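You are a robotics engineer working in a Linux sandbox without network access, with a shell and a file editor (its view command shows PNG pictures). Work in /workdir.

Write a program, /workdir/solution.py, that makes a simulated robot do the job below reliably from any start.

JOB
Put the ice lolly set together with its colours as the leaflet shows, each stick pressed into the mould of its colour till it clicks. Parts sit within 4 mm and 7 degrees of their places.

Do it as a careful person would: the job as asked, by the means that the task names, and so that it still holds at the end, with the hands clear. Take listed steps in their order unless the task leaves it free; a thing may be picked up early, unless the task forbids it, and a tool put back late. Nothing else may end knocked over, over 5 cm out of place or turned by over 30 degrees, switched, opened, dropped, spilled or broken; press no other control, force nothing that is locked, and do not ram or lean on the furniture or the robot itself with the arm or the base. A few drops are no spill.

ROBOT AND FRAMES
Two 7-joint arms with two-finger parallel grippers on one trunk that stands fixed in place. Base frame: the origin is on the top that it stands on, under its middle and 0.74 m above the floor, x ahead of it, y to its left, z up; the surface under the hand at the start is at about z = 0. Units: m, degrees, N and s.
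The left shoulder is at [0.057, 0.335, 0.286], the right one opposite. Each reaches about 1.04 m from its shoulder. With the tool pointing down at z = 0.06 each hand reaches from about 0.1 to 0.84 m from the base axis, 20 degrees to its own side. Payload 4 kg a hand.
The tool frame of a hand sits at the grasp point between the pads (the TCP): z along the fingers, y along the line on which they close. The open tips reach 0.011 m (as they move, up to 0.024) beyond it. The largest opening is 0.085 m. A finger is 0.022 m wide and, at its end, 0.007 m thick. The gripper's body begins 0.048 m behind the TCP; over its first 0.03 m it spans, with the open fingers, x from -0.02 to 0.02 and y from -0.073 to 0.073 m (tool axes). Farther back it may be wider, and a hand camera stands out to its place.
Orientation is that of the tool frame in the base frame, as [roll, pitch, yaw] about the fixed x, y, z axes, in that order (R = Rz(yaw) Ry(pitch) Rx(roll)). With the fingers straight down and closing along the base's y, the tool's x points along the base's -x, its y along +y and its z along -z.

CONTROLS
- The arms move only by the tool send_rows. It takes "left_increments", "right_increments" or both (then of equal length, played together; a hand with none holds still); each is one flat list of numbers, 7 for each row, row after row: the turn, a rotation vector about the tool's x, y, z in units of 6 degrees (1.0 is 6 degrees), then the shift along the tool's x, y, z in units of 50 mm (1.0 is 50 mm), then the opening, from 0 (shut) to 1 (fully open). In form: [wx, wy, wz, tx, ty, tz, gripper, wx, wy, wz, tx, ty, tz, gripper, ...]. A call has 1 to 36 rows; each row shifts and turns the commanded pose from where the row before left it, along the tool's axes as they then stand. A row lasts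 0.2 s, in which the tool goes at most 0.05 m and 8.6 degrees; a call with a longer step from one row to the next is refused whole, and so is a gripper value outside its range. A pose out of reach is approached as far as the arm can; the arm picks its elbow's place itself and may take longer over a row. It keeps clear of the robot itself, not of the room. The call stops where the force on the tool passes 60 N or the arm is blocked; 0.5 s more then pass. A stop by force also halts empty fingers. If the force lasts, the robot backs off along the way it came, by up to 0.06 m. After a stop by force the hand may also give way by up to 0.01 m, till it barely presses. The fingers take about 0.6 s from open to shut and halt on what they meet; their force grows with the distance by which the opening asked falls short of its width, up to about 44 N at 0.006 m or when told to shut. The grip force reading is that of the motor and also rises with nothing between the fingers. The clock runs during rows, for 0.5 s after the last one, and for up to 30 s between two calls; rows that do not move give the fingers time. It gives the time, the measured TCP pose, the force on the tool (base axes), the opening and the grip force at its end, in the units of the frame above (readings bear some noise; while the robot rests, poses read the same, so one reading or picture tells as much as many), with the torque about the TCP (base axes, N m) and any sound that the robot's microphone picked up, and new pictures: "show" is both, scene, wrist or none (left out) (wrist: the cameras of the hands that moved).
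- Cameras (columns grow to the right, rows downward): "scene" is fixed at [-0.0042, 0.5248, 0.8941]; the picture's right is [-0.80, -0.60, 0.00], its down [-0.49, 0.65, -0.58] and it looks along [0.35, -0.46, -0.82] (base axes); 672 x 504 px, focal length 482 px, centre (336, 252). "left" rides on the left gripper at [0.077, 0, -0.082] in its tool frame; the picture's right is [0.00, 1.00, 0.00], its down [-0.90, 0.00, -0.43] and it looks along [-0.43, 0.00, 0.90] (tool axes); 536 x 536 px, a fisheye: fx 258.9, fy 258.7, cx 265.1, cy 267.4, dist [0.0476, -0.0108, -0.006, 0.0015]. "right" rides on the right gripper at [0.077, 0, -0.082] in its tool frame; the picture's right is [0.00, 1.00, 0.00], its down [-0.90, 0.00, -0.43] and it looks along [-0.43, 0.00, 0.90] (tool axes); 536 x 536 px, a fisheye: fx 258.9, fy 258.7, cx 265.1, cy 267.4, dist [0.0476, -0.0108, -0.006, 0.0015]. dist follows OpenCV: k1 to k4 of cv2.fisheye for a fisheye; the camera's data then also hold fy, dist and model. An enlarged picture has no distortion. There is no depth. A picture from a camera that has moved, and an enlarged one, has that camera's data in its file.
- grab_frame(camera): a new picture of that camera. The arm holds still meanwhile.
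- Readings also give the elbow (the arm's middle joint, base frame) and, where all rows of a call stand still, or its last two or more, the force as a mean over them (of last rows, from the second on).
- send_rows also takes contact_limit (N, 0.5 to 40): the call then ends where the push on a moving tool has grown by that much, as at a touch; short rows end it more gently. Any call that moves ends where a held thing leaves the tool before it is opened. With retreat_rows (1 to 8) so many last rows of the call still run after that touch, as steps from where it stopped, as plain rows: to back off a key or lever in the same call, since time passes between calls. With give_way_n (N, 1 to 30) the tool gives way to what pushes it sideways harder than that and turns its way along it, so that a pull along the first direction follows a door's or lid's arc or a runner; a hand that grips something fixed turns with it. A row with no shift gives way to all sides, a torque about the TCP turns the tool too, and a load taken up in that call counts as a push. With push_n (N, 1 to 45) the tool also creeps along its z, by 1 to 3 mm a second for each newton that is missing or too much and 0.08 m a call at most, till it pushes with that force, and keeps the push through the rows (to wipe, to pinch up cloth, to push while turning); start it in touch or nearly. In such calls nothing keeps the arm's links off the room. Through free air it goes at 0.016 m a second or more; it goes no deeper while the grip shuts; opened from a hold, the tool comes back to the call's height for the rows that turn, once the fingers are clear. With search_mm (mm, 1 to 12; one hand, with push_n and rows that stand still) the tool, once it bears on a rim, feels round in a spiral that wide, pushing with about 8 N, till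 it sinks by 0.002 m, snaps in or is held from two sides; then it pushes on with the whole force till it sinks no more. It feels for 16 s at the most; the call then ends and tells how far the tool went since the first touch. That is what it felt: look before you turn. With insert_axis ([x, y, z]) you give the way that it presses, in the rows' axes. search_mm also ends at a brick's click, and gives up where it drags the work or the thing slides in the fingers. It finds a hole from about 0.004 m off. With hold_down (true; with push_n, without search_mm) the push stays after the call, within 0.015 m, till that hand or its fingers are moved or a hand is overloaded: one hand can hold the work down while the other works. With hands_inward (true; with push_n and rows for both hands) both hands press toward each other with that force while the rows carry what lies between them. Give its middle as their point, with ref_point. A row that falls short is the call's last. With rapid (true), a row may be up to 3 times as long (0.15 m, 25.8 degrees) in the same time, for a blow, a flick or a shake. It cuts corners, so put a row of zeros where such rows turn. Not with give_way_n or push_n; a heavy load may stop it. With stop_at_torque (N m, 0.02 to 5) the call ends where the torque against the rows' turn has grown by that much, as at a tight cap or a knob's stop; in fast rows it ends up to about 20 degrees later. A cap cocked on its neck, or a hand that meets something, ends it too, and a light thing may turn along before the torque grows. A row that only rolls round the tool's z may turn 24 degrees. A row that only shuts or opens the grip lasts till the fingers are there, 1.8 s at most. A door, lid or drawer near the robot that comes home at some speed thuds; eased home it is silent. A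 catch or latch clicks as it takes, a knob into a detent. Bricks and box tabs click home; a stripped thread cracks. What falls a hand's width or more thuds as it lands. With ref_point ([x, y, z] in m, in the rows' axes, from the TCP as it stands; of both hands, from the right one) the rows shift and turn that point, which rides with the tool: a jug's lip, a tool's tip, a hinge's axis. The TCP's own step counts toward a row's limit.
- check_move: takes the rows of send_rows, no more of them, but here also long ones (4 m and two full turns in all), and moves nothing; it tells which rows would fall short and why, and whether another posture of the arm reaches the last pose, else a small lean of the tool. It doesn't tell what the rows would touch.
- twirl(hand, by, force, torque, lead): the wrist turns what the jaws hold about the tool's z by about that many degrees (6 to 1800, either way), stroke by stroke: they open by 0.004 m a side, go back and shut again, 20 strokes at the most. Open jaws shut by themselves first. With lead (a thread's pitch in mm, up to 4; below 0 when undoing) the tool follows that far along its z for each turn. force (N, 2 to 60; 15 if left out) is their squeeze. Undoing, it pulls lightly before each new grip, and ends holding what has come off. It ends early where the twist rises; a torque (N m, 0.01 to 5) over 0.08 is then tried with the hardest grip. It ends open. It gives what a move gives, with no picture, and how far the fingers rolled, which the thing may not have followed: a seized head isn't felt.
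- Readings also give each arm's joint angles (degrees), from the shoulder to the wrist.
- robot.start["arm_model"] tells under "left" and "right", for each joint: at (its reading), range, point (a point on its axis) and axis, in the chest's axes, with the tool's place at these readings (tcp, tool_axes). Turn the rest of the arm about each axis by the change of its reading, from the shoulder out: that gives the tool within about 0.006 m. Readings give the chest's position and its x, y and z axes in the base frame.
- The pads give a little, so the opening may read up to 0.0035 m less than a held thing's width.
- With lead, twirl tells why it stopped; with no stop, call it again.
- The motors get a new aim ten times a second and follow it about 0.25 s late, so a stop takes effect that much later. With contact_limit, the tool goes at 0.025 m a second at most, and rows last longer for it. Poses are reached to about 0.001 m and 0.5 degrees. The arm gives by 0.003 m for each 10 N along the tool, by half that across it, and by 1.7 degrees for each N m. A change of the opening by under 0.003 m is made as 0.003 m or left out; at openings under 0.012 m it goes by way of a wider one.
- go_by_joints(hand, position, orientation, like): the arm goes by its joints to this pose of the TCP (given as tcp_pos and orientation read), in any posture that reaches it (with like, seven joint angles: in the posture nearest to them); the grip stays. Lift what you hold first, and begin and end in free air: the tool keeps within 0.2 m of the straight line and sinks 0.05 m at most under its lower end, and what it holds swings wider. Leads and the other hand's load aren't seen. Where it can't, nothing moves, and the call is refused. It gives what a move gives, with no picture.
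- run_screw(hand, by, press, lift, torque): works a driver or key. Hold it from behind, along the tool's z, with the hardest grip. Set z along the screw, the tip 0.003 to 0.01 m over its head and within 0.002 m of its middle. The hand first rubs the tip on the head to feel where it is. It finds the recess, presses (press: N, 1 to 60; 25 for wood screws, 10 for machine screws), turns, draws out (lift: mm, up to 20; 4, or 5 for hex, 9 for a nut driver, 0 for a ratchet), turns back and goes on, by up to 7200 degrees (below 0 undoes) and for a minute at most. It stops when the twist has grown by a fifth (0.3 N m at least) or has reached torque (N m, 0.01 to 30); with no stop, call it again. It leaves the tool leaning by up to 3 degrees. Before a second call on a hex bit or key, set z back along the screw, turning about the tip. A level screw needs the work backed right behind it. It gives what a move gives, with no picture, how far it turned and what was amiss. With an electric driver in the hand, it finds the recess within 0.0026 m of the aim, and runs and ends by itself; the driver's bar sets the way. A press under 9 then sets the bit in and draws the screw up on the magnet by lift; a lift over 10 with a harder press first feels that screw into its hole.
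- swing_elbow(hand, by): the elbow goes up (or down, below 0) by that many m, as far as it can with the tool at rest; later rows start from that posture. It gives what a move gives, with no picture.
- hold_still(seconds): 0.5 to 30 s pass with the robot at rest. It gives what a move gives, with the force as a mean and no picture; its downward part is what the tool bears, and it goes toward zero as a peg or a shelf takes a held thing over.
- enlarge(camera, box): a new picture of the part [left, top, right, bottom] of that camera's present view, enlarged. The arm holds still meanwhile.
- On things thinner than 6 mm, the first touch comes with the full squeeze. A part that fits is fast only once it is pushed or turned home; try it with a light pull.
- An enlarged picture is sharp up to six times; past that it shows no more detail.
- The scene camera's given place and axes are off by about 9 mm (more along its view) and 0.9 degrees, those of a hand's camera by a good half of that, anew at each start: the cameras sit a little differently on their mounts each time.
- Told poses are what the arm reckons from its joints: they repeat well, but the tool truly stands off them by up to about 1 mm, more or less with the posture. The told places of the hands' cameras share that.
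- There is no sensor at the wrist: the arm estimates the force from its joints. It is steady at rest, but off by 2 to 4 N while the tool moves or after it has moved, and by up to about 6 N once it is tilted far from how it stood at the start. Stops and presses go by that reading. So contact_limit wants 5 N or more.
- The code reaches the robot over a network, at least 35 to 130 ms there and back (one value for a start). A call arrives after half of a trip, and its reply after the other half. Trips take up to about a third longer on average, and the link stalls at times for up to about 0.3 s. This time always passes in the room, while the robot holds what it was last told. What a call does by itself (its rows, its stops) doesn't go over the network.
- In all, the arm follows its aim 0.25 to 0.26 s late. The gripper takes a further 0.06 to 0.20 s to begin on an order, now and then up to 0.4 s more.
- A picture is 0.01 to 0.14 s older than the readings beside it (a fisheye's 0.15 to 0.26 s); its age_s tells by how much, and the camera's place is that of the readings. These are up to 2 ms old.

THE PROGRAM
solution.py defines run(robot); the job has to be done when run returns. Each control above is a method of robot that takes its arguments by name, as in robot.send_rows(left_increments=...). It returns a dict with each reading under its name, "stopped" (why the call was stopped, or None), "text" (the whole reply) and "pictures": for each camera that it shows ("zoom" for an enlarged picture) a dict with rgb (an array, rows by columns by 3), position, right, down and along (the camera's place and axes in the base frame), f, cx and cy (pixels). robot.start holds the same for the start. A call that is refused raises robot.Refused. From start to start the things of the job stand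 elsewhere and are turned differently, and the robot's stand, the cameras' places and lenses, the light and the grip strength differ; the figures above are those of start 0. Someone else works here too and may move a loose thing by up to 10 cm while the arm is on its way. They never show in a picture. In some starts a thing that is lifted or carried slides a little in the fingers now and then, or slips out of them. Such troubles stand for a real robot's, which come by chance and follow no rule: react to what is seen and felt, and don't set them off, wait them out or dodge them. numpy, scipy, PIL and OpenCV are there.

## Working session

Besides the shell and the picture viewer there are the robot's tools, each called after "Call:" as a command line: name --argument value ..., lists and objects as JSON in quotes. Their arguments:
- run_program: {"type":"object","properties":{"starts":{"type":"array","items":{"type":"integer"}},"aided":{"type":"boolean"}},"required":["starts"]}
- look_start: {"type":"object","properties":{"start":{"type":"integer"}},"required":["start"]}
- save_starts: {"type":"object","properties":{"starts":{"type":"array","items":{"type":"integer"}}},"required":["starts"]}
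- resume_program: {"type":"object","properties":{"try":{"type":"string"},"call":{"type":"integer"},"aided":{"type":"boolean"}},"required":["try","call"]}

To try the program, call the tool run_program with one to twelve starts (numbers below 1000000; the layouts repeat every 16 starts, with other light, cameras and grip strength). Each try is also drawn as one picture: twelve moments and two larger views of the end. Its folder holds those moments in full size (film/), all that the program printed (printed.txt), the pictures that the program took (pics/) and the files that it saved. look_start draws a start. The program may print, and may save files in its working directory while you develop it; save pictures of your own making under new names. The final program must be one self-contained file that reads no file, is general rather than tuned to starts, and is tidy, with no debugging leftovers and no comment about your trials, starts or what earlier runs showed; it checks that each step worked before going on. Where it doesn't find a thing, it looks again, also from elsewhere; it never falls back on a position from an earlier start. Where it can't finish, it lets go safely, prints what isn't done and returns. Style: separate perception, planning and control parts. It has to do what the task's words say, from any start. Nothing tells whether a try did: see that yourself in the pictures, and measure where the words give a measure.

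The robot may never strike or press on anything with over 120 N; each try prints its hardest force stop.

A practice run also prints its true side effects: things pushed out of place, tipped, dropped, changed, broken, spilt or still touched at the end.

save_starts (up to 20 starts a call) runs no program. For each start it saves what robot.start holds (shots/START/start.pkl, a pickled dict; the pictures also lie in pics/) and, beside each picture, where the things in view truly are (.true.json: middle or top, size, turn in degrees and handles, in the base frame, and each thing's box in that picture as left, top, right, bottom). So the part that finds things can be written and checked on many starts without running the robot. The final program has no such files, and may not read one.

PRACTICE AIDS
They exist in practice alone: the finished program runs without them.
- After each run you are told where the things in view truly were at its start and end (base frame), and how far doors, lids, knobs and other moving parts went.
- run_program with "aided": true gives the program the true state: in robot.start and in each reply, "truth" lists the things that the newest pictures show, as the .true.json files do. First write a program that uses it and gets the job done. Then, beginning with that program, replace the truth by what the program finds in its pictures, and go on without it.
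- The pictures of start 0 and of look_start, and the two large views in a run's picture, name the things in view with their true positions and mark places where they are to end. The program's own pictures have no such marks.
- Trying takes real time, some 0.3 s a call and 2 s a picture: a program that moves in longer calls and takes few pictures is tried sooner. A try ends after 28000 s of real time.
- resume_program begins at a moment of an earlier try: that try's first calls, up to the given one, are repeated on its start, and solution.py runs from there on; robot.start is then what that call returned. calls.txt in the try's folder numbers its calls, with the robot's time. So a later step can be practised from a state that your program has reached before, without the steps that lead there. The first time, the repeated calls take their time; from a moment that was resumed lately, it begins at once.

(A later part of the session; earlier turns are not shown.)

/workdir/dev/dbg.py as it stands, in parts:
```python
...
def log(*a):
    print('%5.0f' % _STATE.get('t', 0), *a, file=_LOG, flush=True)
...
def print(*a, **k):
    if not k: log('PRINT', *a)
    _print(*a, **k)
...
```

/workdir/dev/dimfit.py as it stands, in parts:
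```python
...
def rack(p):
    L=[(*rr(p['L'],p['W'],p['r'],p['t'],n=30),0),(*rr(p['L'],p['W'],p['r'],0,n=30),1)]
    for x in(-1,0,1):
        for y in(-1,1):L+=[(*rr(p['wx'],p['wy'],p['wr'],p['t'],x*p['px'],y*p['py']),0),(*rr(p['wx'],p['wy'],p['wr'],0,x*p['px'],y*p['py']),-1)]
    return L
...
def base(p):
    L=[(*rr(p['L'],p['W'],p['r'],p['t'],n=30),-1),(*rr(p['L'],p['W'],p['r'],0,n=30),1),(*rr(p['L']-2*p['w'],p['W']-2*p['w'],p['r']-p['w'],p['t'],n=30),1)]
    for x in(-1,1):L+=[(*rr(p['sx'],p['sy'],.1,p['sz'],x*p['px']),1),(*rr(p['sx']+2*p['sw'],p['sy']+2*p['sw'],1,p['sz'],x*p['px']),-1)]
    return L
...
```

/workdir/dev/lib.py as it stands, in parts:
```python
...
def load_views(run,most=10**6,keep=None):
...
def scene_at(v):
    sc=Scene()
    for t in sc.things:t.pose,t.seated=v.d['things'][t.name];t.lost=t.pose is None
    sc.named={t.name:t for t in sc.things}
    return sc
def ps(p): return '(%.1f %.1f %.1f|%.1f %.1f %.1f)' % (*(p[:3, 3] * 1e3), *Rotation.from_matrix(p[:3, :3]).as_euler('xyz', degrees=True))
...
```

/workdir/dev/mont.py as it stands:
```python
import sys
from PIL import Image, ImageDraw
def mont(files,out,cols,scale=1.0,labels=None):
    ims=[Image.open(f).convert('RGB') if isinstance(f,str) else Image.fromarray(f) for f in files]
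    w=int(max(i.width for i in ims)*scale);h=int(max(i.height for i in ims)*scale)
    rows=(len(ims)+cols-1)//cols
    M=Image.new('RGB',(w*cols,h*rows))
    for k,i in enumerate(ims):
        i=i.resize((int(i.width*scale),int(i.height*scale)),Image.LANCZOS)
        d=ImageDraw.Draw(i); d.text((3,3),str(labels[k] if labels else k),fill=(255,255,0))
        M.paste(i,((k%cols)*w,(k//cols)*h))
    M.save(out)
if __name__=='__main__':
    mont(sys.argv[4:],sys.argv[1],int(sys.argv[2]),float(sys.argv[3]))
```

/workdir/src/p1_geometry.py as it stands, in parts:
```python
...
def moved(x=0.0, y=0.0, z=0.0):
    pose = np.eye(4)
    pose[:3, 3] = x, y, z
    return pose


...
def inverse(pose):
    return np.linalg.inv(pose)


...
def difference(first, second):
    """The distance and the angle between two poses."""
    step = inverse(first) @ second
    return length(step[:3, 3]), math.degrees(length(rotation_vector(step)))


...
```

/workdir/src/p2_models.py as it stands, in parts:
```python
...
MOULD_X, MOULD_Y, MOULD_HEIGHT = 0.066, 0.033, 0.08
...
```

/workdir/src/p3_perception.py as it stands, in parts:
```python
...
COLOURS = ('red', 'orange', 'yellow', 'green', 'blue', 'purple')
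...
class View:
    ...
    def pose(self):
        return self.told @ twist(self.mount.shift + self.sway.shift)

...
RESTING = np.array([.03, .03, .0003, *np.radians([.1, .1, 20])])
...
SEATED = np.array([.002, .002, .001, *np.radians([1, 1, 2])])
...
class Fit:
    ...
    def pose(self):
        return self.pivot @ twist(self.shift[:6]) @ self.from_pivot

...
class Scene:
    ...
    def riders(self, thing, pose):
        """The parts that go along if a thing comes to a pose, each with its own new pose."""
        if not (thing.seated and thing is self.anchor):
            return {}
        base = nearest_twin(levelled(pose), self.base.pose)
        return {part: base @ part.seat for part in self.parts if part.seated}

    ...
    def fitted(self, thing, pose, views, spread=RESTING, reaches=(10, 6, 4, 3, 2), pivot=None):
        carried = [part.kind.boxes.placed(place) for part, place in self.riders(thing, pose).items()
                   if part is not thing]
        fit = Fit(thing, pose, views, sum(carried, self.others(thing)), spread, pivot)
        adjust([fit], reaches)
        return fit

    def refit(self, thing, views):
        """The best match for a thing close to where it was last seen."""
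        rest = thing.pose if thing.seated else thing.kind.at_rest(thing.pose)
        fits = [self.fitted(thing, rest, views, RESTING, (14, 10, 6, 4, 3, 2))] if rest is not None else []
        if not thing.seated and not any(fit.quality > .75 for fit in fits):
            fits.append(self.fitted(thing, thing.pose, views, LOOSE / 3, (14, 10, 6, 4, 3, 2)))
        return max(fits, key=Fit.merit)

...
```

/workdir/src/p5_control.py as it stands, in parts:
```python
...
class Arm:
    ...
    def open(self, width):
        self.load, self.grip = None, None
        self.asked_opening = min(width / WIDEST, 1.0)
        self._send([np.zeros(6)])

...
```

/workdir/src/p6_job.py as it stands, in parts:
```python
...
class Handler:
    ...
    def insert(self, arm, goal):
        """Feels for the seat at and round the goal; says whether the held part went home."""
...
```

View /tmp/m.png

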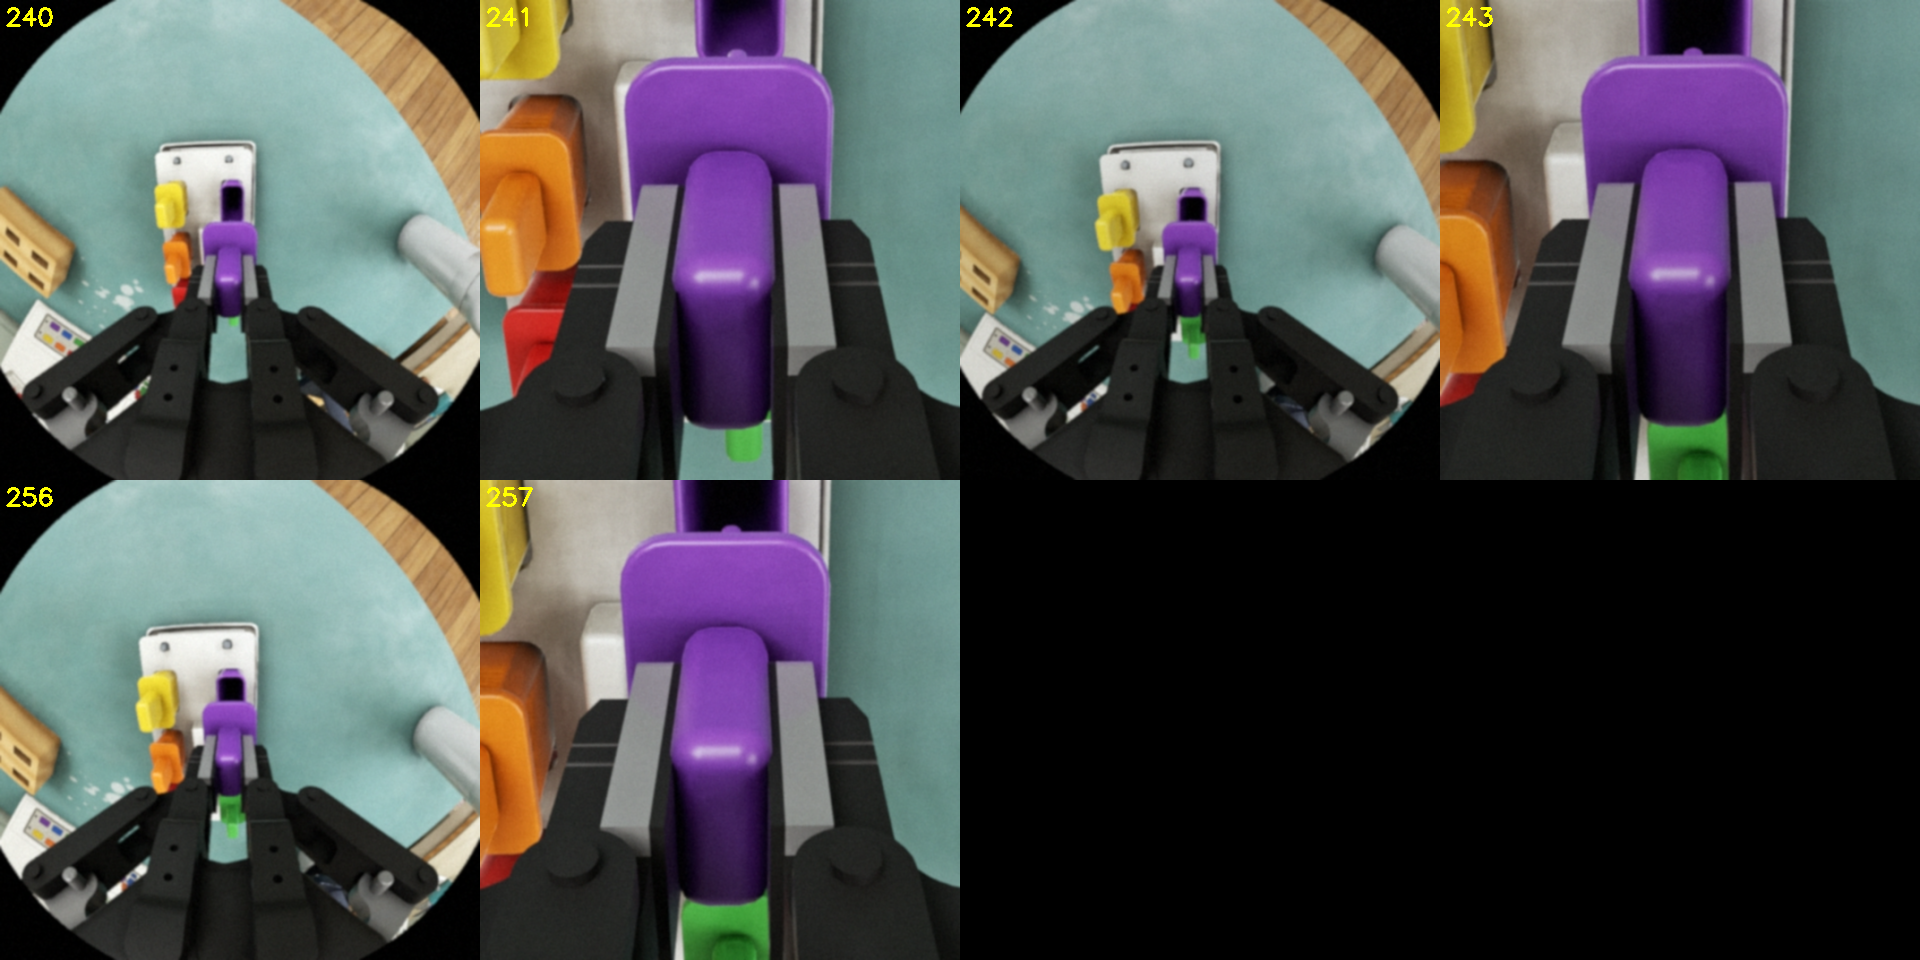

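```bash
cd /workdir; mkdir -p bak/ctx11_start; cp src/*.py bak/ctx11_start/; cat > /tmp/t50.py <<'E'
import sys;sys.path.insert(0,'/workdir/dev')
from lib import *
run=sys.argv[1];N=list(map(int,sys.argv[2:]))
V=load_views(run,max(N),keep=lambda n,d:n in N or n+1 in N)
for n in N:
    w,z=V[n-1],V[n];sc=scene_at(w);ld=sc.named[w.d['load']];w.enlarged_for=ld
    r=sc.rack;print(n,ps(r.pose))
    for reaches in ((14,10,6,4,3,2),(6,4,3,2),(4,3,2,2),(3,2,2)):
        f=sc.fitted(r,r.pose,[w,z],RESTING,reaches);print('  ',reaches,'q%.2f f%.2f n%d'%(f.quality,f.firmness,len(f.misses)),ps(f.pose))
    for dx in (-.008,-.004,.004,.008):
        f=sc.fitted(r,r.pose@moved(dx),[w,z],RESTING,(4,3,2,2));print('  ',dx,'q%.2f f%.2f n%d'%(f.quality,f.firmness,len(f.misses)),ps(f.pose))
E
OMP_NUM_THREADS=1 python /tmp/t50.py 026_start60 237 243 245 257;  OMP_NUM_THREADS=1 python /tmp/t50.py 026_start68 233 235 237 239
```

```text
237 (363.5 -111.6 50.7|0.0 0.0 -51.8)
   (14, 10, 6, 4, 3, 2) q0.57 f0.61 n328 (362.9 -108.4 50.7|0.0 -0.0 -51.9)
   (6, 4, 3, 2) q0.56 f0.62 n329 (363.0 -108.4 50.7|-0.0 -0.0 -51.9)
   (4, 3, 2, 2) q0.41 f0.44 n330 (364.6 -110.8 50.9|0.0 0.0 -51.7)
   (3, 2, 2) q0.38 f0.42 n330 (364.5 -110.8 50.8|0.0 0.0 -51.7)
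   -0.008 q0.40 f0.56 n335 (360.4 -105.1 50.7|0.0 0.0 -51.8)
   -0.004 q0.58 f0.62 n328 (362.9 -108.4 50.7|0.0 -0.0 -51.8)
   0.004 q0.40 f0.44 n339 (366.7 -113.6 50.8|0.0 0.0 -51.8)
   0.008 q0.30 f0.32 n349 (368.4 -115.7 51.0|0.0 -0.0 -52.2)
243 (363.0 -109.4 50.7|0.0 0.0 -51.5)
   (14, 10, 6, 4, 3, 2) q0.54 f0.61 n344 (363.0 -108.6 50.6|-0.0 0.0 -52.0)
   (6, 4, 3, 2) q0.55 f0.57 n343 (363.0 -108.6 50.6|-0.0 0.0 -51.9)
   (4, 3, 2, 2) q0.55 f0.56 n342 (363.0 -108.6 50.6|-0.0 -0.0 -51.9)
   (3, 2, 2) q0.54 f0.56 n342 (363.0 -108.6 50.6|-0.0 -0.0 -51.9)
   -0.008 q0.35 f0.44 n333 (359.0 -103.5 50.6|0.0 -0.0 -51.9)
   -0.004 q0.54 f0.56 n343 (362.9 -108.7 50.5|-0.0 -0.0 -51.9)
   0.004 q0.44 f0.49 n335 (366.7 -113.6 50.6|-0.0 0.0 -51.8)
   0.008 q0.41 f0.48 n352 (368.5 -115.9 50.7|-0.0 0.0 -51.8)
245 (368.2 -115.8 50.7|0.0 0.0 -52.1)
   (14, 10, 6, 4, 3, 2) q0.34 f0.34 n363 (370.6 -111.2 50.7|0.0 0.0 -54.9)
   (6, 4, 3, 2) q0.36 f0.38 n372 (369.2 -114.9 50.7|-0.0 -0.0 -51.2)
   (4, 3, 2, 2) q0.38 f0.39 n370 (369.3 -114.9 50.7|-0.0 -0.0 -51.2)
   (3, 2, 2) q0.32 f0.28 n375 (368.7 -115.0 50.9|0.0 -0.0 -51.9)
   -0.008 q0.45 f0.44 n367 (365.1 -109.7 50.7|-0.0 0.0 -51.2)
   -0.004 q0.42 f0.41 n367 (365.2 -109.9 50.7|-0.0 -0.0 -51.2)
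   0.004 q0.36 f0.36 n369 (371.4 -117.6 50.6|-0.0 -0.0 -51.2)
   0.008 q0.25 f0.26 n352 (373.5 -120.8 50.8|-0.0 -0.0 -52.0)
257 (365.3 -109.3 50.7|0.0 0.0 -51.3)
   (14, 10, 6, 4, 3, 2) q0.41 f0.51 n344 (365.4 -108.7 50.5|0.0 -0.0 -51.4)
   (6, 4, 3, 2) q0.43 f0.54 n341 (365.4 -108.7 50.5|-0.0 -0.0 -51.4)
   (4, 3, 2, 2) q0.43 f0.54 n337 (365.4 -108.7 50.5|-0.0 -0.0 -51.4)
   (3, 2, 2) q0.44 f0.54 n339 (365.4 -108.7 50.5|-0.0 -0.0 -51.4)
   -0.008 q0.38 f0.48 n329 (360.9 -103.2 50.6|0.0 -0.0 -51.4)
   -0.004 q0.40 f0.47 n339 (364.7 -108.3 50.9|0.0 0.0 -51.2)
   0.004 q0.42 f0.49 n329 (368.8 -113.2 50.6|0.0 -0.0 -51.3)
   0.008 q0.40 f0.47 n335 (370.6 -115.4 50.7|-0.0 0.0 -51.3)
233 (307.0 -85.6 50.7|0.0 0.0 -2.5)
   (14, 10, 6, 4, 3, 2) q0.32 f0.34 n434 (306.6 -84.9 50.7|0.0 0.0 -4.1)
   (6, 4, 3, 2) q0.36 f0.32 n424 (306.7 -85.5 50.6|-0.0 -0.0 -2.4)
   (4, 3, 2, 2) q0.39 f0.36 n427 (306.9 -85.5 50.7|-0.0 -0.0 -2.2)
   (3, 2, 2) q0.38 f0.35 n427 (306.9 -85.5 50.6|-0.0 -0.0 -2.2)
   -0.008 q0.22 f0.26 n439 (298.1 -85.1 50.7|-0.0 -0.0 -2.4)
   -0.004 q0.39 f0.35 n433 (306.8 -85.5 50.6|-0.0 -0.0 -2.2)
   0.004 q0.29 f0.27 n450 (313.6 -85.8 50.8|-0.0 -0.0 -2.3)
   0.008 q0.31 f0.31 n454 (313.8 -85.8 50.7|-0.0 -0.0 -2.2)
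235 (313.4 -85.8 50.7|0.0 0.0 -2.8)
   (14, 10, 6, 4, 3, 2) q0.45 f0.40 n470 (307.1 -85.7 51.2|0.0 -0.0 -2.9)
   (6, 4, 3, 2) q0.38 f0.35 n450 (313.5 -86.0 51.1|0.0 -0.0 -2.8)
   (4, 3, 2, 2) q0.39 f0.36 n451 (313.5 -86.1 51.1|0.0 -0.0 -2.7)
   (3, 2, 2) q0.39 f0.37 n451 (313.5 -86.1 51.0|0.0 -0.0 -2.8)
   -0.008 q0.40 f0.35 n451 (305.2 -85.6 51.0|0.0 -0.0 -2.9)
   -0.004 q0.47 f0.47 n444 (307.2 -85.8 51.2|0.0 -0.0 -2.9)
   0.004 q0.30 f0.18 n452 (315.8 -85.7 51.1|0.0 -0.0 -3.2)
   0.008 q0.26 f0.20 n456 (320.5 -85.8 51.0|0.0 -0.0 -3.3)
237 (313.5 -86.2 50.7|0.0 0.0 -2.6)
   (14, 10, 6, 4, 3, 2) q0.29 f0.29 n433 (315.3 -85.1 50.8|-0.0 -0.0 -2.5)
   (6, 4, 3, 2) q0.33 f0.37 n426 (315.0 -86.0 50.9|-0.0 -0.0 -1.7)
   (4, 3, 2, 2) q0.32 f0.35 n426 (315.0 -86.0 50.9|-0.0 -0.0 -1.8)
   (3, 2, 2) q0.35 f0.41 n427 (315.0 -86.3 50.9|-0.0 -0.0 -1.7)
   -0.008 q0.35 f0.36 n443 (307.4 -84.5 50.6|-0.0 -0.0 -2.4)
   -0.004 q0.33 f0.32 n439 (307.7 -84.8 50.7|-0.0 -0.0 -2.4)
   0.004 q0.30 f0.31 n428 (315.0 -86.0 50.9|-0.0 -0.0 -1.8)
   0.008 q0.26 f0.29 n453 (320.2 -86.2 50.9|0.0 -0.0 -1.8)
239 (315.1 -85.8 50.7|0.0 0.0 -2.1)
   (14, 10, 6, 4, 3, 2) q0.38 f0.34 n430 (310.4 -85.1 51.1|0.0 0.0 -2.1)
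   (6, 4, 3, 2) q0.36 f0.32 n440 (316.5 -85.3 51.0|-0.0 -0.0 -2.1)
   (4, 3, 2, 2) q0.36 f0.31 n440 (316.4 -85.4 51.0|-0.0 -0.0 -2.1)
   (3, 2, 2) q0.36 f0.32 n445 (316.5 -85.3 51.0|-0.0 -0.0 -2.1)
   -0.008 q0.38 f0.33 n415 (306.9 -84.8 50.9|0.0 -0.0 -2.2)
   -0.004 q0.38 f0.33 n429 (310.5 -85.1 51.0|0.0 0.0 -2.1)
   0.004 q0.37 f0.33 n441 (316.6 -85.3 51.0|-0.0 -0.0 -2.2)
   0.008 q0.27 f0.22 n441 (321.7 -85.3 50.8|0.0 -0.0 -2.3)
```

```bash
cd /workdir; cat >> dev/lib.py <<'E'
def stand_at(v):
    sc=scene_at(v)
    for p in sc.parts:
        p.seat=inverse(sc.base.pose)@p.pose if p.seated else None
    for c in COLOURS:
        if sc.moulds[c].seated and not sc.sticks[c].seated: sc.sticks[c].seat=moved(z=MOULD_HEIGHT)@sc.moulds[c].seat
    return sc
E
sed -i 's/sc=scene_at(w)/sc=stand_at(w)/' /tmp/t50.py; grep -n "class Thing" -A22 src/p2_models.py; OMP_NUM_THREADS=1 python /tmp/t50.py 026_start60 237 243 245 257;  OMP_NUM_THREADS=1 python /tmp/t50.py 026_start68 233 235 237 239
```

```text
179:class Thing:
180-    """A thing in the room. Its pose is None until it is found; its seat is relative to the base."""
181-
182-    def __init__(self, kind, colour, name=None):
183-        self.kind, self.colour, self.name = kind, colour, name or f'{colour} {kind.name}'
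184-        self.pose, self.lost = None, True
185-        self.seat, self.seated, self.has_been_seated = np.eye(4), False, False
186-
187-    @property
188-    def core(self):
189-        return apply(self.pose, self.kind.core)
190-
191-    @property
192-    def top(self):
193-        return 0.0 if self.pose is None else apply(self.pose, self.kind.points)[:, 2].max()
194-
195-    def boxes(self):
196-        return Boxes() if self.pose is None else self.kind.boxes.placed(self.pose)
197-
198-
199-def boxes_of(things):
200-    return sum((thing.boxes() for thing in things), Boxes())
201-
237 (363.5 -111.6 50.7|0.0 0.0 -51.8)
   (14, 10, 6, 4, 3, 2) q0.52 f0.50 n153 (367.9 -115.9 50.9|0.0 -0.0 -51.9)
   (6, 4, 3, 2) q0.61 f0.59 n117 (364.8 -110.9 50.7|0.0 0.0 -51.7)
   (4, 3, 2, 2) q0.59 f0.54 n115 (364.7 -110.9 50.8|0.0 0.0 -51.7)
   (3, 2, 2) q0.56 f0.54 n113 (364.7 -110.9 50.8|0.0 0.0 -51.7)
   -0.008 q0.40 f0.45 n104 (360.0 -105.6 50.7|0.0 -0.0 -51.4)
   -0.004 q0.86 f1.00 n119 (363.2 -108.2 50.6|-0.0 -0.0 -51.9)
   0.004 q0.46 f0.30 n134 (368.7 -112.9 50.8|0.0 -0.0 -54.0)
   0.008 q0.52 f0.52 n108 (368.4 -116.0 50.7|0.0 -0.0 -51.5)
243 (363.0 -109.4 50.7|0.0 0.0 -51.5)
   (14, 10, 6, 4, 3, 2) q0.56 f0.55 n180 (368.1 -115.8 50.9|0.0 -0.0 -52.1)
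   (6, 4, 3, 2) q0.83 f0.92 n161 (363.0 -108.6 50.5|-0.0 -0.0 -51.9)
   (4, 3, 2, 2) q0.83 f0.92 n160 (363.0 -108.6 50.5|-0.0 -0.0 -51.9)
   (3, 2, 2) q0.84 f0.93 n160 (363.0 -108.6 50.5|-0.0 -0.0 -51.9)
   -0.008 q0.52 f0.59 n165 (358.2 -102.6 50.6|0.0 0.0 -51.9)
   -0.004 q0.85 f0.93 n169 (362.9 -108.6 50.5|0.0 -0.0 -51.9)
   0.004 q0.66 f0.60 n179 (366.7 -113.5 50.6|-0.0 0.0 -51.8)
   0.008 q0.65 f0.61 n175 (368.6 -116.0 50.6|-0.0 0.0 -51.8)
245 (368.2 -115.8 50.7|0.0 0.0 -52.1)
   (14, 10, 6, 4, 3, 2) q0.43 f0.16 n161 (368.2 -119.8 50.7|0.0 0.0 -51.6)
   (6, 4, 3, 2) q0.52 f0.36 n147 (368.1 -115.7 50.8|0.0 -0.0 -51.7)
   (4, 3, 2, 2) q0.52 f0.34 n138 (367.7 -115.8 50.8|0.0 -0.0 -51.3)
   (3, 2, 2) q0.49 f0.27 n146 (367.7 -115.9 50.7|0.0 -0.0 -51.4)
   -0.008 q0.74 f0.89 n109 (365.3 -109.7 50.7|0.0 0.0 -51.3)
   -0.004 q0.50 f0.36 n112 (363.8 -110.4 50.8|0.0 -0.0 -51.4)
   0.004 q0.55 f0.44 n115 (369.6 -118.5 50.7|0.0 -0.0 -51.1)
   0.008 q0.47 f0.19 n100 (370.3 -118.5 50.7|0.0 -0.0 -52.2)
257 (365.3 -109.3 50.7|0.0 0.0 -51.3)
   (14, 10, 6, 4, 3, 2) q0.56 f0.57 n175 (370.1 -115.3 50.9|0.0 -0.0 -51.4)
   (6, 4, 3, 2) q0.61 f0.72 n170 (365.5 -109.2 50.7|0.0 0.0 -51.3)
   (4, 3, 2, 2) q0.65 f0.75 n168 (365.3 -108.9 50.7|-0.0 0.0 -51.3)
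   (3, 2, 2) q0.65 f0.75 n167 (365.3 -108.7 50.6|-0.0 0.0 -51.4)
   -0.008 q0.53 f0.61 n160 (360.4 -102.4 50.7|0.0 0.0 -51.5)
   -0.004 q0.66 f0.75 n170 (365.3 -108.7 50.6|-0.0 -0.0 -51.4)
   0.004 q0.66 f0.64 n172 (368.7 -113.1 50.7|0.0 0.0 -51.4)
   0.008 q0.61 f0.55 n169 (370.5 -115.4 50.7|-0.0 0.0 -51.3)
233 (307.0 -85.6 50.7|0.0 0.0 -2.5)
   (14, 10, 6, 4, 3, 2) q0.56 f0.52 n188 (313.3 -85.8 50.7|-0.0 -0.0 -2.7)
   (6, 4, 3, 2) q0.76 f0.83 n164 (306.7 -85.5 50.7|-0.0 -0.0 -2.5)
   (4, 3, 2, 2) q0.76 f0.76 n168 (306.9 -85.5 50.7|-0.0 -0.0 -2.2)
   (3, 2, 2) q0.76 f0.75 n169 (306.9 -85.5 50.7|-0.0 -0.0 -2.2)
   -0.008 q0.48 f0.40 n150 (298.4 -85.2 50.8|-0.0 -0.0 -2.3)
   -0.004 q0.75 f0.75 n171 (306.8 -85.5 50.7|-0.0 -0.0 -2.2)
   0.004 q0.59 f0.56 n190 (313.3 -85.8 50.8|-0.0 -0.0 -2.2)
   0.008 q0.67 f0.70 n135 (313.5 -85.8 50.8|-0.0 -0.0 -2.2)
235 (313.4 -85.8 50.7|0.0 0.0 -2.8)
   (14, 10, 6, 4, 3, 2) q0.64 f0.62 n184 (313.5 -86.2 51.0|0.0 -0.0 -2.6)
   (6, 4, 3, 2) q0.64 f0.63 n184 (313.5 -86.2 51.0|0.0 -0.0 -2.6)
   (4, 3, 2, 2) q0.63 f0.63 n184 (313.5 -86.2 51.0|0.0 -0.0 -2.6)
   (3, 2, 2) q0.64 f0.63 n184 (313.5 -86.2 51.0|0.0 -0.0 -2.6)
   -0.008 q0.68 f0.64 n165 (304.8 -85.8 50.9|0.0 -0.0 -2.5)
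   -0.004 q0.78 f0.80 n144 (307.3 -85.9 51.0|-0.0 -0.0 -2.6)
   0.004 q0.45 f0.25 n189 (317.9 -86.4 50.9|0.0 -0.0 -2.6)
   0.008 q0.47 f0.35 n149 (320.0 -86.5 50.9|0.0 -0.0 -2.6)
237 (313.5 -86.2 50.7|0.0 0.0 -2.6)
   (14, 10, 6, 4, 3, 2) q0.57 f0.54 n138 (315.3 -86.2 50.9|0.0 -0.0 -2.0)
   (6, 4, 3, 2) q0.56 f0.54 n139 (315.4 -86.3 50.9|0.0 -0.0 -2.1)
   (4, 3, 2, 2) q0.53 f0.46 n176 (315.2 -86.2 50.9|-0.0 -0.0 -2.0)
   (3, 2, 2) q0.52 f0.44 n175 (315.2 -85.6 50.9|0.0 -0.0 -2.3)
   -0.008 q0.59 f0.58 n137 (307.5 -84.9 50.8|0.0 -0.0 -3.0)
   -0.004 q0.57 f0.64 n90 (308.7 -85.9 50.9|0.0 -0.0 -2.1)
   0.004 q0.53 f0.37 n131 (315.5 -86.3 50.8|0.0 -0.0 -2.1)
   0.008 q0.37 f0.36 n148 (320.3 -86.9 50.7|0.0 -0.0 -1.8)
239 (315.1 -85.8 50.7|0.0 0.0 -2.1)
   (14, 10, 6, 4, 3, 2) q0.67 f0.66 n167 (316.6 -85.3 50.8|-0.0 -0.0 -2.1)
   (6, 4, 3, 2) q0.67 f0.67 n167 (316.6 -85.3 50.8|-0.0 -0.0 -2.1)
   (4, 3, 2, 2) q0.67 f0.68 n166 (316.6 -85.3 50.8|-0.0 -0.0 -2.1)
   (3, 2, 2) q0.68 f0.68 n166 (316.6 -85.3 50.8|-0.0 -0.0 -2.1)
   -0.008 q0.82 f0.92 n157 (306.8 -84.8 50.9|-0.0 -0.0 -2.1)
   -0.004 q0.71 f0.62 n161 (310.7 -85.0 50.8|-0.0 -0.0 -2.1)
   0.004 q0.75 f0.84 n141 (316.6 -85.3 50.8|-0.0 -0.0 -2.1)
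   0.008 q0.51 f0.36 n142 (321.0 -85.5 50.8|-0.0 -0.0 -2.1)
```

```bash
cd /workdir; cat > /tmp/t51.py <<'E'
import sys,re;sys.path.insert(0,'/workdir/dev')
from lib import *
def support(sc,fit,views):
    fs=[sc.fitted(p,place,views,SEATED,(3,2)) for p,place in sc.riders(fit.thing,fit.pose).items() if p.kind.small]
    n=np.array([len(f.misses) for f in fs]);q=np.array([f.quality for f in fs])
    return (q*n).sum()/(n.sum()+1e-9) if len(fs) else 0
for run in sys.argv[1:]:
    N=sorted({int(m) for m in re.findall(r'refit (?:rack|base) v(\d+)',open(f'/workdir/runs/{run}/log.txt').read())})
    cnt=0
    for lo in range(0,len(N),20):
      M=N[lo:lo+20]
      V=load_views(run,max(M),keep=lambda n,d:n in M or n+1 in M)
      for n in M:
        z=V[n];zoom=z.distortion is None
        if not zoom and not z.d['load']: continue
        w=V[n-1] if zoom else z
        sc=stand_at(w)
        if not sc.base.seated or w.d['load']=='rack' or (not sc.rack.seated and not w.d['load'] and not sc.ends[0].seated): continue
        views=[w,z] if zoom else [w]
        if zoom: w.enlarged_for=sc.named[w.d['load']] if w.d['load'] else sc.leaflet
        r=sc.anchor;t=time.time()
        a=sc.refit(r,views);cnt+=1
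        if a.quality>.8: continue
        fits=[a]+[sc.fitted(r,r.pose@moved(dx),views,RESTING,(4,3,2,2)) for dx in (0,-.004,.004,-.008,.008)]
        b=max(fits,key=lambda f:f.quality+f.firmness)
        rel=lambda f:(inverse(r.pose)@f.pose)[:2,3]*1e3
        if max(difference(f.pose,a.pose)[0] for f in fits if f.quality>b.quality-.1)>.0015:
            S=[support(sc,f,views) for f in fits];c=fits[int(np.argmax([f.quality+s for f,s in zip(fits,S)]))]
            print(run[-2:],n,r.name,w.d['load'],*['| %s q%.2f f%.2f s%.2f'%(rel(f),f.quality,f.firmness,S[fits.index(f)]) for f in (a,b,c)],'%.1f'%(time.time()-t),flush=True)
    print(run,cnt,flush=True)
E
(OMP_NUM_THREADS=1 timeout 560 python /tmp/t51.py 026_start60 026_start61 026_start62 026_start63 026_start64 026_start48 > /tmp/a.txt 2>&1 &  OMP_NUM_THREADS=1 timeout 560 python /tmp/t51.py 026_start68 026_start65 026_start66 026_start67 026_start74 026_start58 > /tmp/b.txt 2>&1; wait); cat /tmp/a.txt /tmp/b.txt
```

```text
60 36 base first end | [-0.5  0.4] q0.78 f0.77 s0.39 | [-2.8  0.3] q0.86 f0.88 s0.31 | [3.9 0.3] q0.63 f0.64 s0.56 0.6
60 75 rack None | [-0.2  1.1] q0.63 f0.51 s0.60 | [-8.8  0.4] q0.61 f0.64 s0.41 | [-0.2  1.1] q0.63 f0.49 s0.62 1.4
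60 93 rack green mould | [ 0.3 -1.3] q0.70 f0.67 s0.54 | [-0.3  0.1] q0.84 f0.90 s0.67 | [-0.3  0.1] q0.84 f0.90 s0.67 1.4
60 95 rack None | [ 0.2 -0.4] q0.69 f0.58 s0.50 | [ 1.9 -0.4] q0.73 f0.74 s0.44 | [ 0.2 -0.4] q0.69 f0.58 s0.50 1.7
60 123 rack None | [0.4 3.7] q0.59 f0.60 s0.28 | [0.4 0.9] q0.83 f0.91 s0.43 | [0.4 0.9] q0.83 f0.91 s0.43 1.8
60 165 rack red stick | [-0.   2.2] q0.77 f0.79 s0.47 | [0.  0.4] q0.91 f0.99 s0.55 | [0.  0.4] q0.91 f0.99 s0.55 1.7
60 167 rack None | [-0.3  2.4] q0.69 f0.73 s0.35 | [-0.3  2.4] q0.69 f0.73 s0.35 | [-0.1  0.1] q0.65 f0.68 s0.43 1.9
60 201 rack blue stick | [0.4 0.5] q0.74 f0.82 s0.44 | [0.4 0.5] q0.74 f0.82 s0.44 | [0.3 0.7] q0.73 f0.76 s0.45 1.9
60 219 rack green stick | [-0.7  0.1] q0.73 f0.75 s0.40 | [1.9 0. ] q0.75 f0.75 s0.42 | [1.6 0. ] q0.73 f0.75 s0.44 1.7
60 235 rack purple stick | [-0.2 -2.7] q0.43 f0.25 s0.29 | [-2.5  1.6] q0.74 f0.90 s0.43 | [-2.5  1.6] q0.74 f0.90 s0.43 1.7
60 237 rack purple stick | [6.1 0.8] q0.52 f0.50 s0.25 | [-2.8  1.9] q0.86 f1.00 s0.38 | [-2.8  1.9] q0.86 f1.00 s0.38 2.0
60 241 rack purple stick | [ 0.6 -4.4] q0.45 f0.42 s0.31 | [-1.2  0.6] q0.69 f0.83 s0.43 | [-1.2  0.6] q0.69 f0.83 s0.43 1.8
60 243 rack purple stick | [ 8.2 -0. ] q0.56 f0.55 s0.27 | [-0.6  0.4] q0.85 f0.93 s0.42 | [-0.6  0.4] q0.85 f0.93 s0.42 2.0
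60 245 rack purple stick | [ 3.1 -2.4] q0.43 f0.16 s0.20 | [-6.6  1.5] q0.74 f0.89 s0.43 | [-6.6  1.5] q0.74 f0.89 s0.43 1.9
60 255 rack purple stick | [ 2.7 -5.9] q0.49 f0.46 s0.31 | [ 0.2 -0.1] q0.83 f0.95 s0.48 | [ 0.2 -0.1] q0.83 f0.95 s0.48 1.9
60 257 rack purple stick | [ 7.6 -0. ] q0.56 f0.57 s0.27 | [-0.5  0.4] q0.66 f0.75 s0.46 | [-0.5  0.4] q0.66 f0.75 s0.46 2.0
026_start60 49
61 89 rack green mould | [ 1.  -0.9] q0.73 f0.70 s0.71 | [ 1.  -0.9] q0.73 f0.70 s0.72 | [ 1.  -0.9] q0.73 f0.70 s0.72 1.5
61 101 rack None | [ 0.2 -1.3] q0.78 f0.80 s0.43 | [0.  0.3] q0.80 f0.87 s0.62 | [0.  0.3] q0.80 f0.87 s0.62 1.5
61 161 rack blue stick | [ 0.2 -1.9] q0.60 f0.54 s0.33 | [0.2 2. ] q0.73 f0.82 s0.53 | [0.2 2. ] q0.73 f0.82 s0.53 1.5
61 163 rack blue stick | [0.4 3. ] q0.64 f0.68 s0.55 | [0.6 1.5] q0.74 f0.81 s0.46 | [0.4 1.4] q0.73 f0.74 s0.47 1.8
61 165 rack None | [ 0.  -1.2] q0.69 f0.73 s0.43 | [-0.2  0.8] q0.84 f0.87 s0.53 | [-0.2  0.8] q0.84 f0.87 s0.53 2.0
61 183 rack None | [ 0.2 -2.3] q0.76 f0.84 s0.38 | [-0.1 -0.2] q0.80 f0.90 s0.44 | [-0.1 -0.2] q0.80 f0.90 s0.44 1.9
026_start61 35
62 61 rack None | [-0.1  2.3] q0.62 f0.65 s0.45 | [-0.2  0.2] q0.82 f0.91 s0.77 | [-0.2  0.2] q0.82 f0.91 s0.77 1.1
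62 89 rack green mould | [ 1.  -0.8] q0.72 f0.74 s0.60 | [ 1.  -0.8] q0.73 f0.75 s0.59 | [ 1.  -0.8] q0.73 f0.75 s0.59 1.1
62 119 rack None | [-2.6  2.3] q0.67 f0.63 s0.40 | [-1.6 -0.2] q0.87 f0.99 s0.54 | [-1.6 -0.2] q0.87 f0.99 s0.54 1.9
62 133 rack red stick | [ 3.5 -0.9] q0.76 f0.73 s0.59 | [ 3.3 -0.9] q0.85 f0.90 s0.59 | [ 3.3 -1. ] q0.84 f0.88 s0.60 1.5
62 137 rack None | [-0.6  2.7] q0.57 f0.67 s0.36 | [-0.5  0.3] q0.84 f0.99 s0.47 | [-0.6  0.3] q0.86 f0.97 s0.47 1.6
62 153 rack yellow stick | [1.  3.2] q0.42 f0.38 s0.32 | [-3.4 -2.7] q0.63 f0.62 s0.40 | [-3.4 -2.7] q0.63 f0.62 s0.40 1.4
62 161 rack None | [-1.9  2.8] q0.65 f0.67 s0.37 | [-2.  -0.4] q0.90 f0.98 s0.48 | [-2.  -0.4] q0.90 f0.98 s0.48 1.8
62 179 rack None | [ 0.2 -2. ] q0.67 f0.63 s0.36 | [0.  0.3] q0.84 f0.92 s0.49 | [0.  0.3] q0.84 f0.92 s0.49 1.8
62 197 rack None | [0.  0.9] q0.74 f0.71 s0.30 | [-2.5  1.2] q0.74 f0.73 s0.32 | [0.  0.9] q0.75 f0.72 s0.31 1.8
62 215 rack None | [ 1.1 -1.6] q0.73 f0.73 s0.38 | [ 1.1 -1.6] q0.73 f0.73 s0.38 | [ 1.1 -1.6] q0.73 f0.73 s0.38 1.9
026_start62 36
63 91 rack None | [ 3.4 -1.1] q0.61 f0.55 s0.43 | [0.3 0.9] q0.88 f0.93 s0.60 | [0.3 0.9] q0.88 f0.93 s0.60 1.8
63 101 rack None | [ 0.2 -2.9] q0.60 f0.51 s0.34 | [0.2 0.1] q0.90 f0.92 s0.51 | [0.2 0.1] q0.90 f0.92 s0.51 1.5
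63 137 rack None | [0.4 0.8] q0.66 f0.68 s0.40 | [0.4 0.8] q0.68 f0.72 s0.40 | [0.4 0.8] q0.68 f0.72 s0.40 1.7
63 180 rack blue stick | [-2.3 -2.5] q0.55 f0.43 s0.38 | [-1.2  0.1] q0.86 f0.96 s0.53 | [-1.2  0.1] q0.86 f0.96 s0.53 1.7
63 182 rack None | [ 2.4 -2. ] q0.64 f0.68 s0.28 | [1.1 0.3] q0.81 f0.79 s0.39 | [1.1 0.3] q0.81 f0.79 s0.39 2.1
63 206 rack purple stick | [-2.4 -0.1] q0.51 f0.30 s0.29 | [-1.8 -0.2] q0.51 f0.45 s0.28 | [-2.4 -0.1] q0.51 f0.30 s0.29 1.6
63 210 rack None | [0.9 1.4] q0.73 f0.61 s0.29 | [0.9 1.4] q0.74 f0.62 s0.30 | [0.9 1.4] q0.74 f0.62 s0.30 1.9
026_start63 34
64 180 rack None | [-0.  -2.8] q0.69 f0.70 s0.33 | [-0.2 -0.2] q0.88 f0.96 s0.50 | [-0.2 -0.2] q0.88 f0.96 s0.50 2.2
64 194 rack green stick | [-0.6  0.2] q0.57 f0.57 s0.36 | [-0.6  0.2] q0.57 f0.57 s0.36 | [-0.6  0.2] q0.57 f0.57 s0.36 1.7
64 196 rack green stick | [1.  2.8] q0.67 f0.68 s0.45 | [1.3 2.5] q0.71 f0.79 s0.46 | [1.3 2.5] q0.71 f0.79 s0.46 1.8
64 198 rack None | [ 0.2 -1.5] q0.72 f0.70 s0.36 | [ 0.2 -1.5] q0.72 f0.70 s0.36 | [-3.1 -1.2] q0.71 f0.70 s0.37 2.0
64 214 rack purple stick | [ 0.9 -0.4] q0.80 f0.87 s0.51 | [ 0.7 -0.5] q0.81 f0.94 s0.51 | [ 0.7 -0.5] q0.81 f0.94 s0.51 1.9
026_start64 35
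48 135 rack red stick | [-0.2 -0.6] q0.74 f0.83 s0.58 | [-0.2 -0.5] q0.76 f0.85 s0.60 | [-0.2 -0.5] q0.76 f0.85 s0.60 1.4
48 173 rack None | [ 0.6 -2.9] q0.67 f0.70 s0.36 | [ 0.9 -0.3] q0.85 f0.90 s0.48 | [ 0.9 -0.3] q0.85 f0.90 s0.48 1.9
48 191 rack None | [ 0.3 -2.9] q0.65 f0.61 s0.28 | [ 0.1 -0.2] q0.84 f0.96 s0.43 | [ 0.1 -0.2] q0.84 f0.96 s0.43 1.8
48 209 rack None | [-0.1 -1.8] q0.65 f0.51 s0.28 | [-0.1 -1.8] q0.65 f0.51 s0.28 | [-0.1 -1.8] q0.65 f0.51 s0.28 2.0
026_start48 34
68 73 rack yellow mould | [-0.1  1.2] q0.76 f0.72 s0.00 | [-0.1  1.2] q0.76 f0.72 s0.00 | [-0.1  1.2] q0.76 f0.72 s0.00 1.0
68 95 rack green mould | [-0.3 -1.5] q0.65 f0.63 s0.67 | [ 0.4 -0.2] q0.94 f0.99 s0.80 | [ 0.4 -0.2] q0.94 f0.99 s0.80 1.5
68 97 rack None | [ 1.  -0.7] q0.68 f0.65 s0.62 | [ 1.5 -0.6] q0.68 f0.72 s0.56 | [ 0.5 -0.4] q0.68 f0.61 s0.63 1.8
68 124 rack None | [-0.9 -2.1] q0.70 f0.72 s0.45 | [-1.1  0.6] q0.82 f0.89 s0.56 | [-1.1  0.6] q0.82 f0.89 s0.56 1.7
68 164 rack None | [1.7 1.3] q0.63 f0.71 s0.39 | [0.5 0.7] q0.68 f0.77 s0.39 | [0.5 0.7] q0.68 f0.77 s0.39 2.1
68 182 rack None | [-0.8  0.6] q0.69 f0.47 s0.37 | [6.2 0.6] q0.76 f0.76 s0.28 | [-0.   0.6] q0.69 f0.58 s0.40 2.0
68 209 rack None | [-1.  -2.3] q0.68 f0.51 s0.38 | [-0.6 -0.1] q0.87 f0.96 s0.52 | [-0.6 -0.1] q0.87 f0.96 s0.52 2.0
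68 219 rack None | [ 0.8 -1.3] q0.78 f0.79 s0.37 | [0.3 0.2] q0.80 f0.87 s0.49 | [0.3 0.2] q0.80 f0.87 s0.49 2.3
68 233 rack purple stick | [6.3 0.1] q0.56 f0.52 s0.28 | [-0.2  0.1] q0.76 f0.76 s0.46 | [-0.2  0.1] q0.76 f0.76 s0.46 1.8
68 235 rack purple stick | [ 0.1 -0.4] q0.64 f0.62 s0.30 | [-6.1 -0.4] q0.78 f0.80 s0.39 | [-6.1 -0.4] q0.78 f0.80 s0.39 1.8
68 237 rack purple stick | [1.8 0.1] q0.57 f0.54 s0.28 | [-4.8  0.1] q0.57 f0.64 s0.36 | [-6.1  1. ] q0.59 f0.58 s0.38 1.7
68 239 rack purple stick | [1.5 0.5] q0.67 f0.66 s0.30 | [-8.3  0.6] q0.82 f0.92 s0.38 | [-8.3  0.6] q0.82 f0.92 s0.38 1.8
68 270 rack None | [ 3.5 -3. ] q0.65 f0.60 s0.56 | [ 2.9 -2.4] q0.77 f0.90 s0.47 | [ 2.9 -2.4] q0.77 f0.90 s0.47 2.1
026_start68 41
65 98 rack None | [0.  2.6] q0.63 f0.69 s0.45 | [-0.  -0.3] q0.86 f0.91 s0.72 | [-0.  -0.3] q0.86 f0.91 s0.72 1.2
65 170 rack None | [0.6 3.7] q0.58 f0.58 s0.33 | [ 0.7 -0.6] q0.84 f0.98 s0.57 | [ 0.7 -0.6] q0.84 f0.98 s0.57 1.8
65 190 rack None | [1.  2.8] q0.60 f0.63 s0.36 | [ 0.9 -1.7] q0.81 f1.00 s0.40 | [ 0.9 -1.7] q0.81 f1.00 s0.40 1.7
65 217 rack None | [-0.1  2.6] q0.49 f0.50 s0.36 | [-0.1  0.8] q0.66 f0.69 s0.37 | [-0.1  0.8] q0.66 f0.69 s0.37 1.8
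026_start65 34
66 89 rack green mould | [ 0.2 -2.3] q0.62 f0.61 s0.41 | [-0.  -0.6] q0.90 f0.89 s0.77 | [-0.  -0.6] q0.90 f0.89 s0.77 1.5
66 101 rack None | [-0.1 -2.3] q0.67 f0.66 s0.42 | [0.1 0. ] q0.87 f0.94 s0.67 | [0.1 0. ] q0.87 f0.94 s0.67 1.7
66 173 rack None | [ 0.7 -4.5] q0.60 f0.57 s0.34 | [ 0.7 -0.2] q0.89 f0.97 s0.52 | [ 0.7 -0.2] q0.89 f0.97 s0.52 2.0
66 187 rack green stick | [-4.7 -5.8] q0.41 f0.36 s0.17 | [-1.1 -0.2] q0.46 f0.42 s0.24 | [-1.1 -0.2] q0.46 f0.42 s0.24 1.6
66 189 rack green stick | [-2.9 -0.4] q0.46 f0.29 s0.17 | [-0.8 -0.2] q0.46 f0.33 s0.19 | [-0.8 -0.2] q0.46 f0.33 s0.19 1.7
66 216 rack None | [-0.8 -3.6] q0.53 f0.55 s0.30 | [-2.3 -0.2] q0.74 f0.76 s0.38 | [-2.3 -0.2] q0.74 f0.76 s0.38 2.0
026_start66 38
67 211 rack None | [ 0.4 -1.7] q0.67 f0.71 s0.41 | [0.4 0.8] q0.82 f0.84 s0.49 | [0.4 0.8] q0.82 f0.84 s0.49 2.1
026_start67 32
74 22 base second end | [0.1 0.6] q0.73 f0.72 s0.00 | [0.1 0.5] q0.86 f0.75 s0.00 | [0.1 0.5] q0.86 f0.75 s0.00 0.4
74 36 base None | [-5.8  0.9] q0.00 f0.79 s0.00 | [-5.8  0.2] q0.00 f1.00 s0.00 | [-5.8  0.9] q0.00 f0.79 s0.00 0.3
74 105 rack None | [-0.1 -1.8] q0.69 f0.63 s0.52 | [-0.2  0.2] q0.89 f0.96 s0.76 | [-0.2  0.2] q0.89 f0.96 s0.76 1.5
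74 194 rack None | [-0.9 -1. ] q0.68 f0.72 s0.39 | [ 0.  -0.8] q0.75 f0.69 s0.37 | [ 0.  -0.8] q0.75 f0.69 s0.37 1.9
74 208 rack green stick | [-1.1  1.8] q0.58 f0.66 s0.51 | [-1.1  1.8] q0.58 f0.66 s0.51 | [-2.9  1.8] q0.65 f0.50 s0.44 1.5
74 212 rack None | [ 0.  -2.8] q0.67 f0.63 s0.33 | [ 0.1 -0.1] q0.86 f0.96 s0.45 | [ 0.1 -0.1] q0.86 f0.96 s0.45 1.9
74 230 rack None | [-0.6  3. ] q0.75 f0.76 s0.30 | [-0.6  3. ] q0.75 f0.76 s0.30 | [2.8 3.2] q0.73 f0.67 s0.32 1.9
026_start74 35
58 169 rack blue stick | [ 2.6 -1.3] q0.54 f0.45 s0.35 | [ 2.6 -1.3] q0.63 f0.61 s0.35 | [ 2.6 -1.3] q0.63 f0.61 s0.35 1.6
58 187 rack green stick | [-0.8 -0.2] q0.52 f0.50 s0.42 | [-0.8 -0.2] q0.52 f0.50 s0.42 | [-0.7  0.7] q0.51 f0.49 s0.46 1.6
58 189 rack green stick | [0.6 0.8] q0.70 f0.62 s0.42 | [0.6 0.8] q0.70 f0.62 s0.42 | [0.6 0.8] q0.70 f0.62 s0.42 1.7
58 191 rack None | [-1.1 -0.5] q0.71 f0.72 s0.40 | [-1.1 -0.5] q0.71 f0.72 s0.40 | [-1.1 -0.5] q0.71 f0.72 s0.40 1.9
026_start58 34
```

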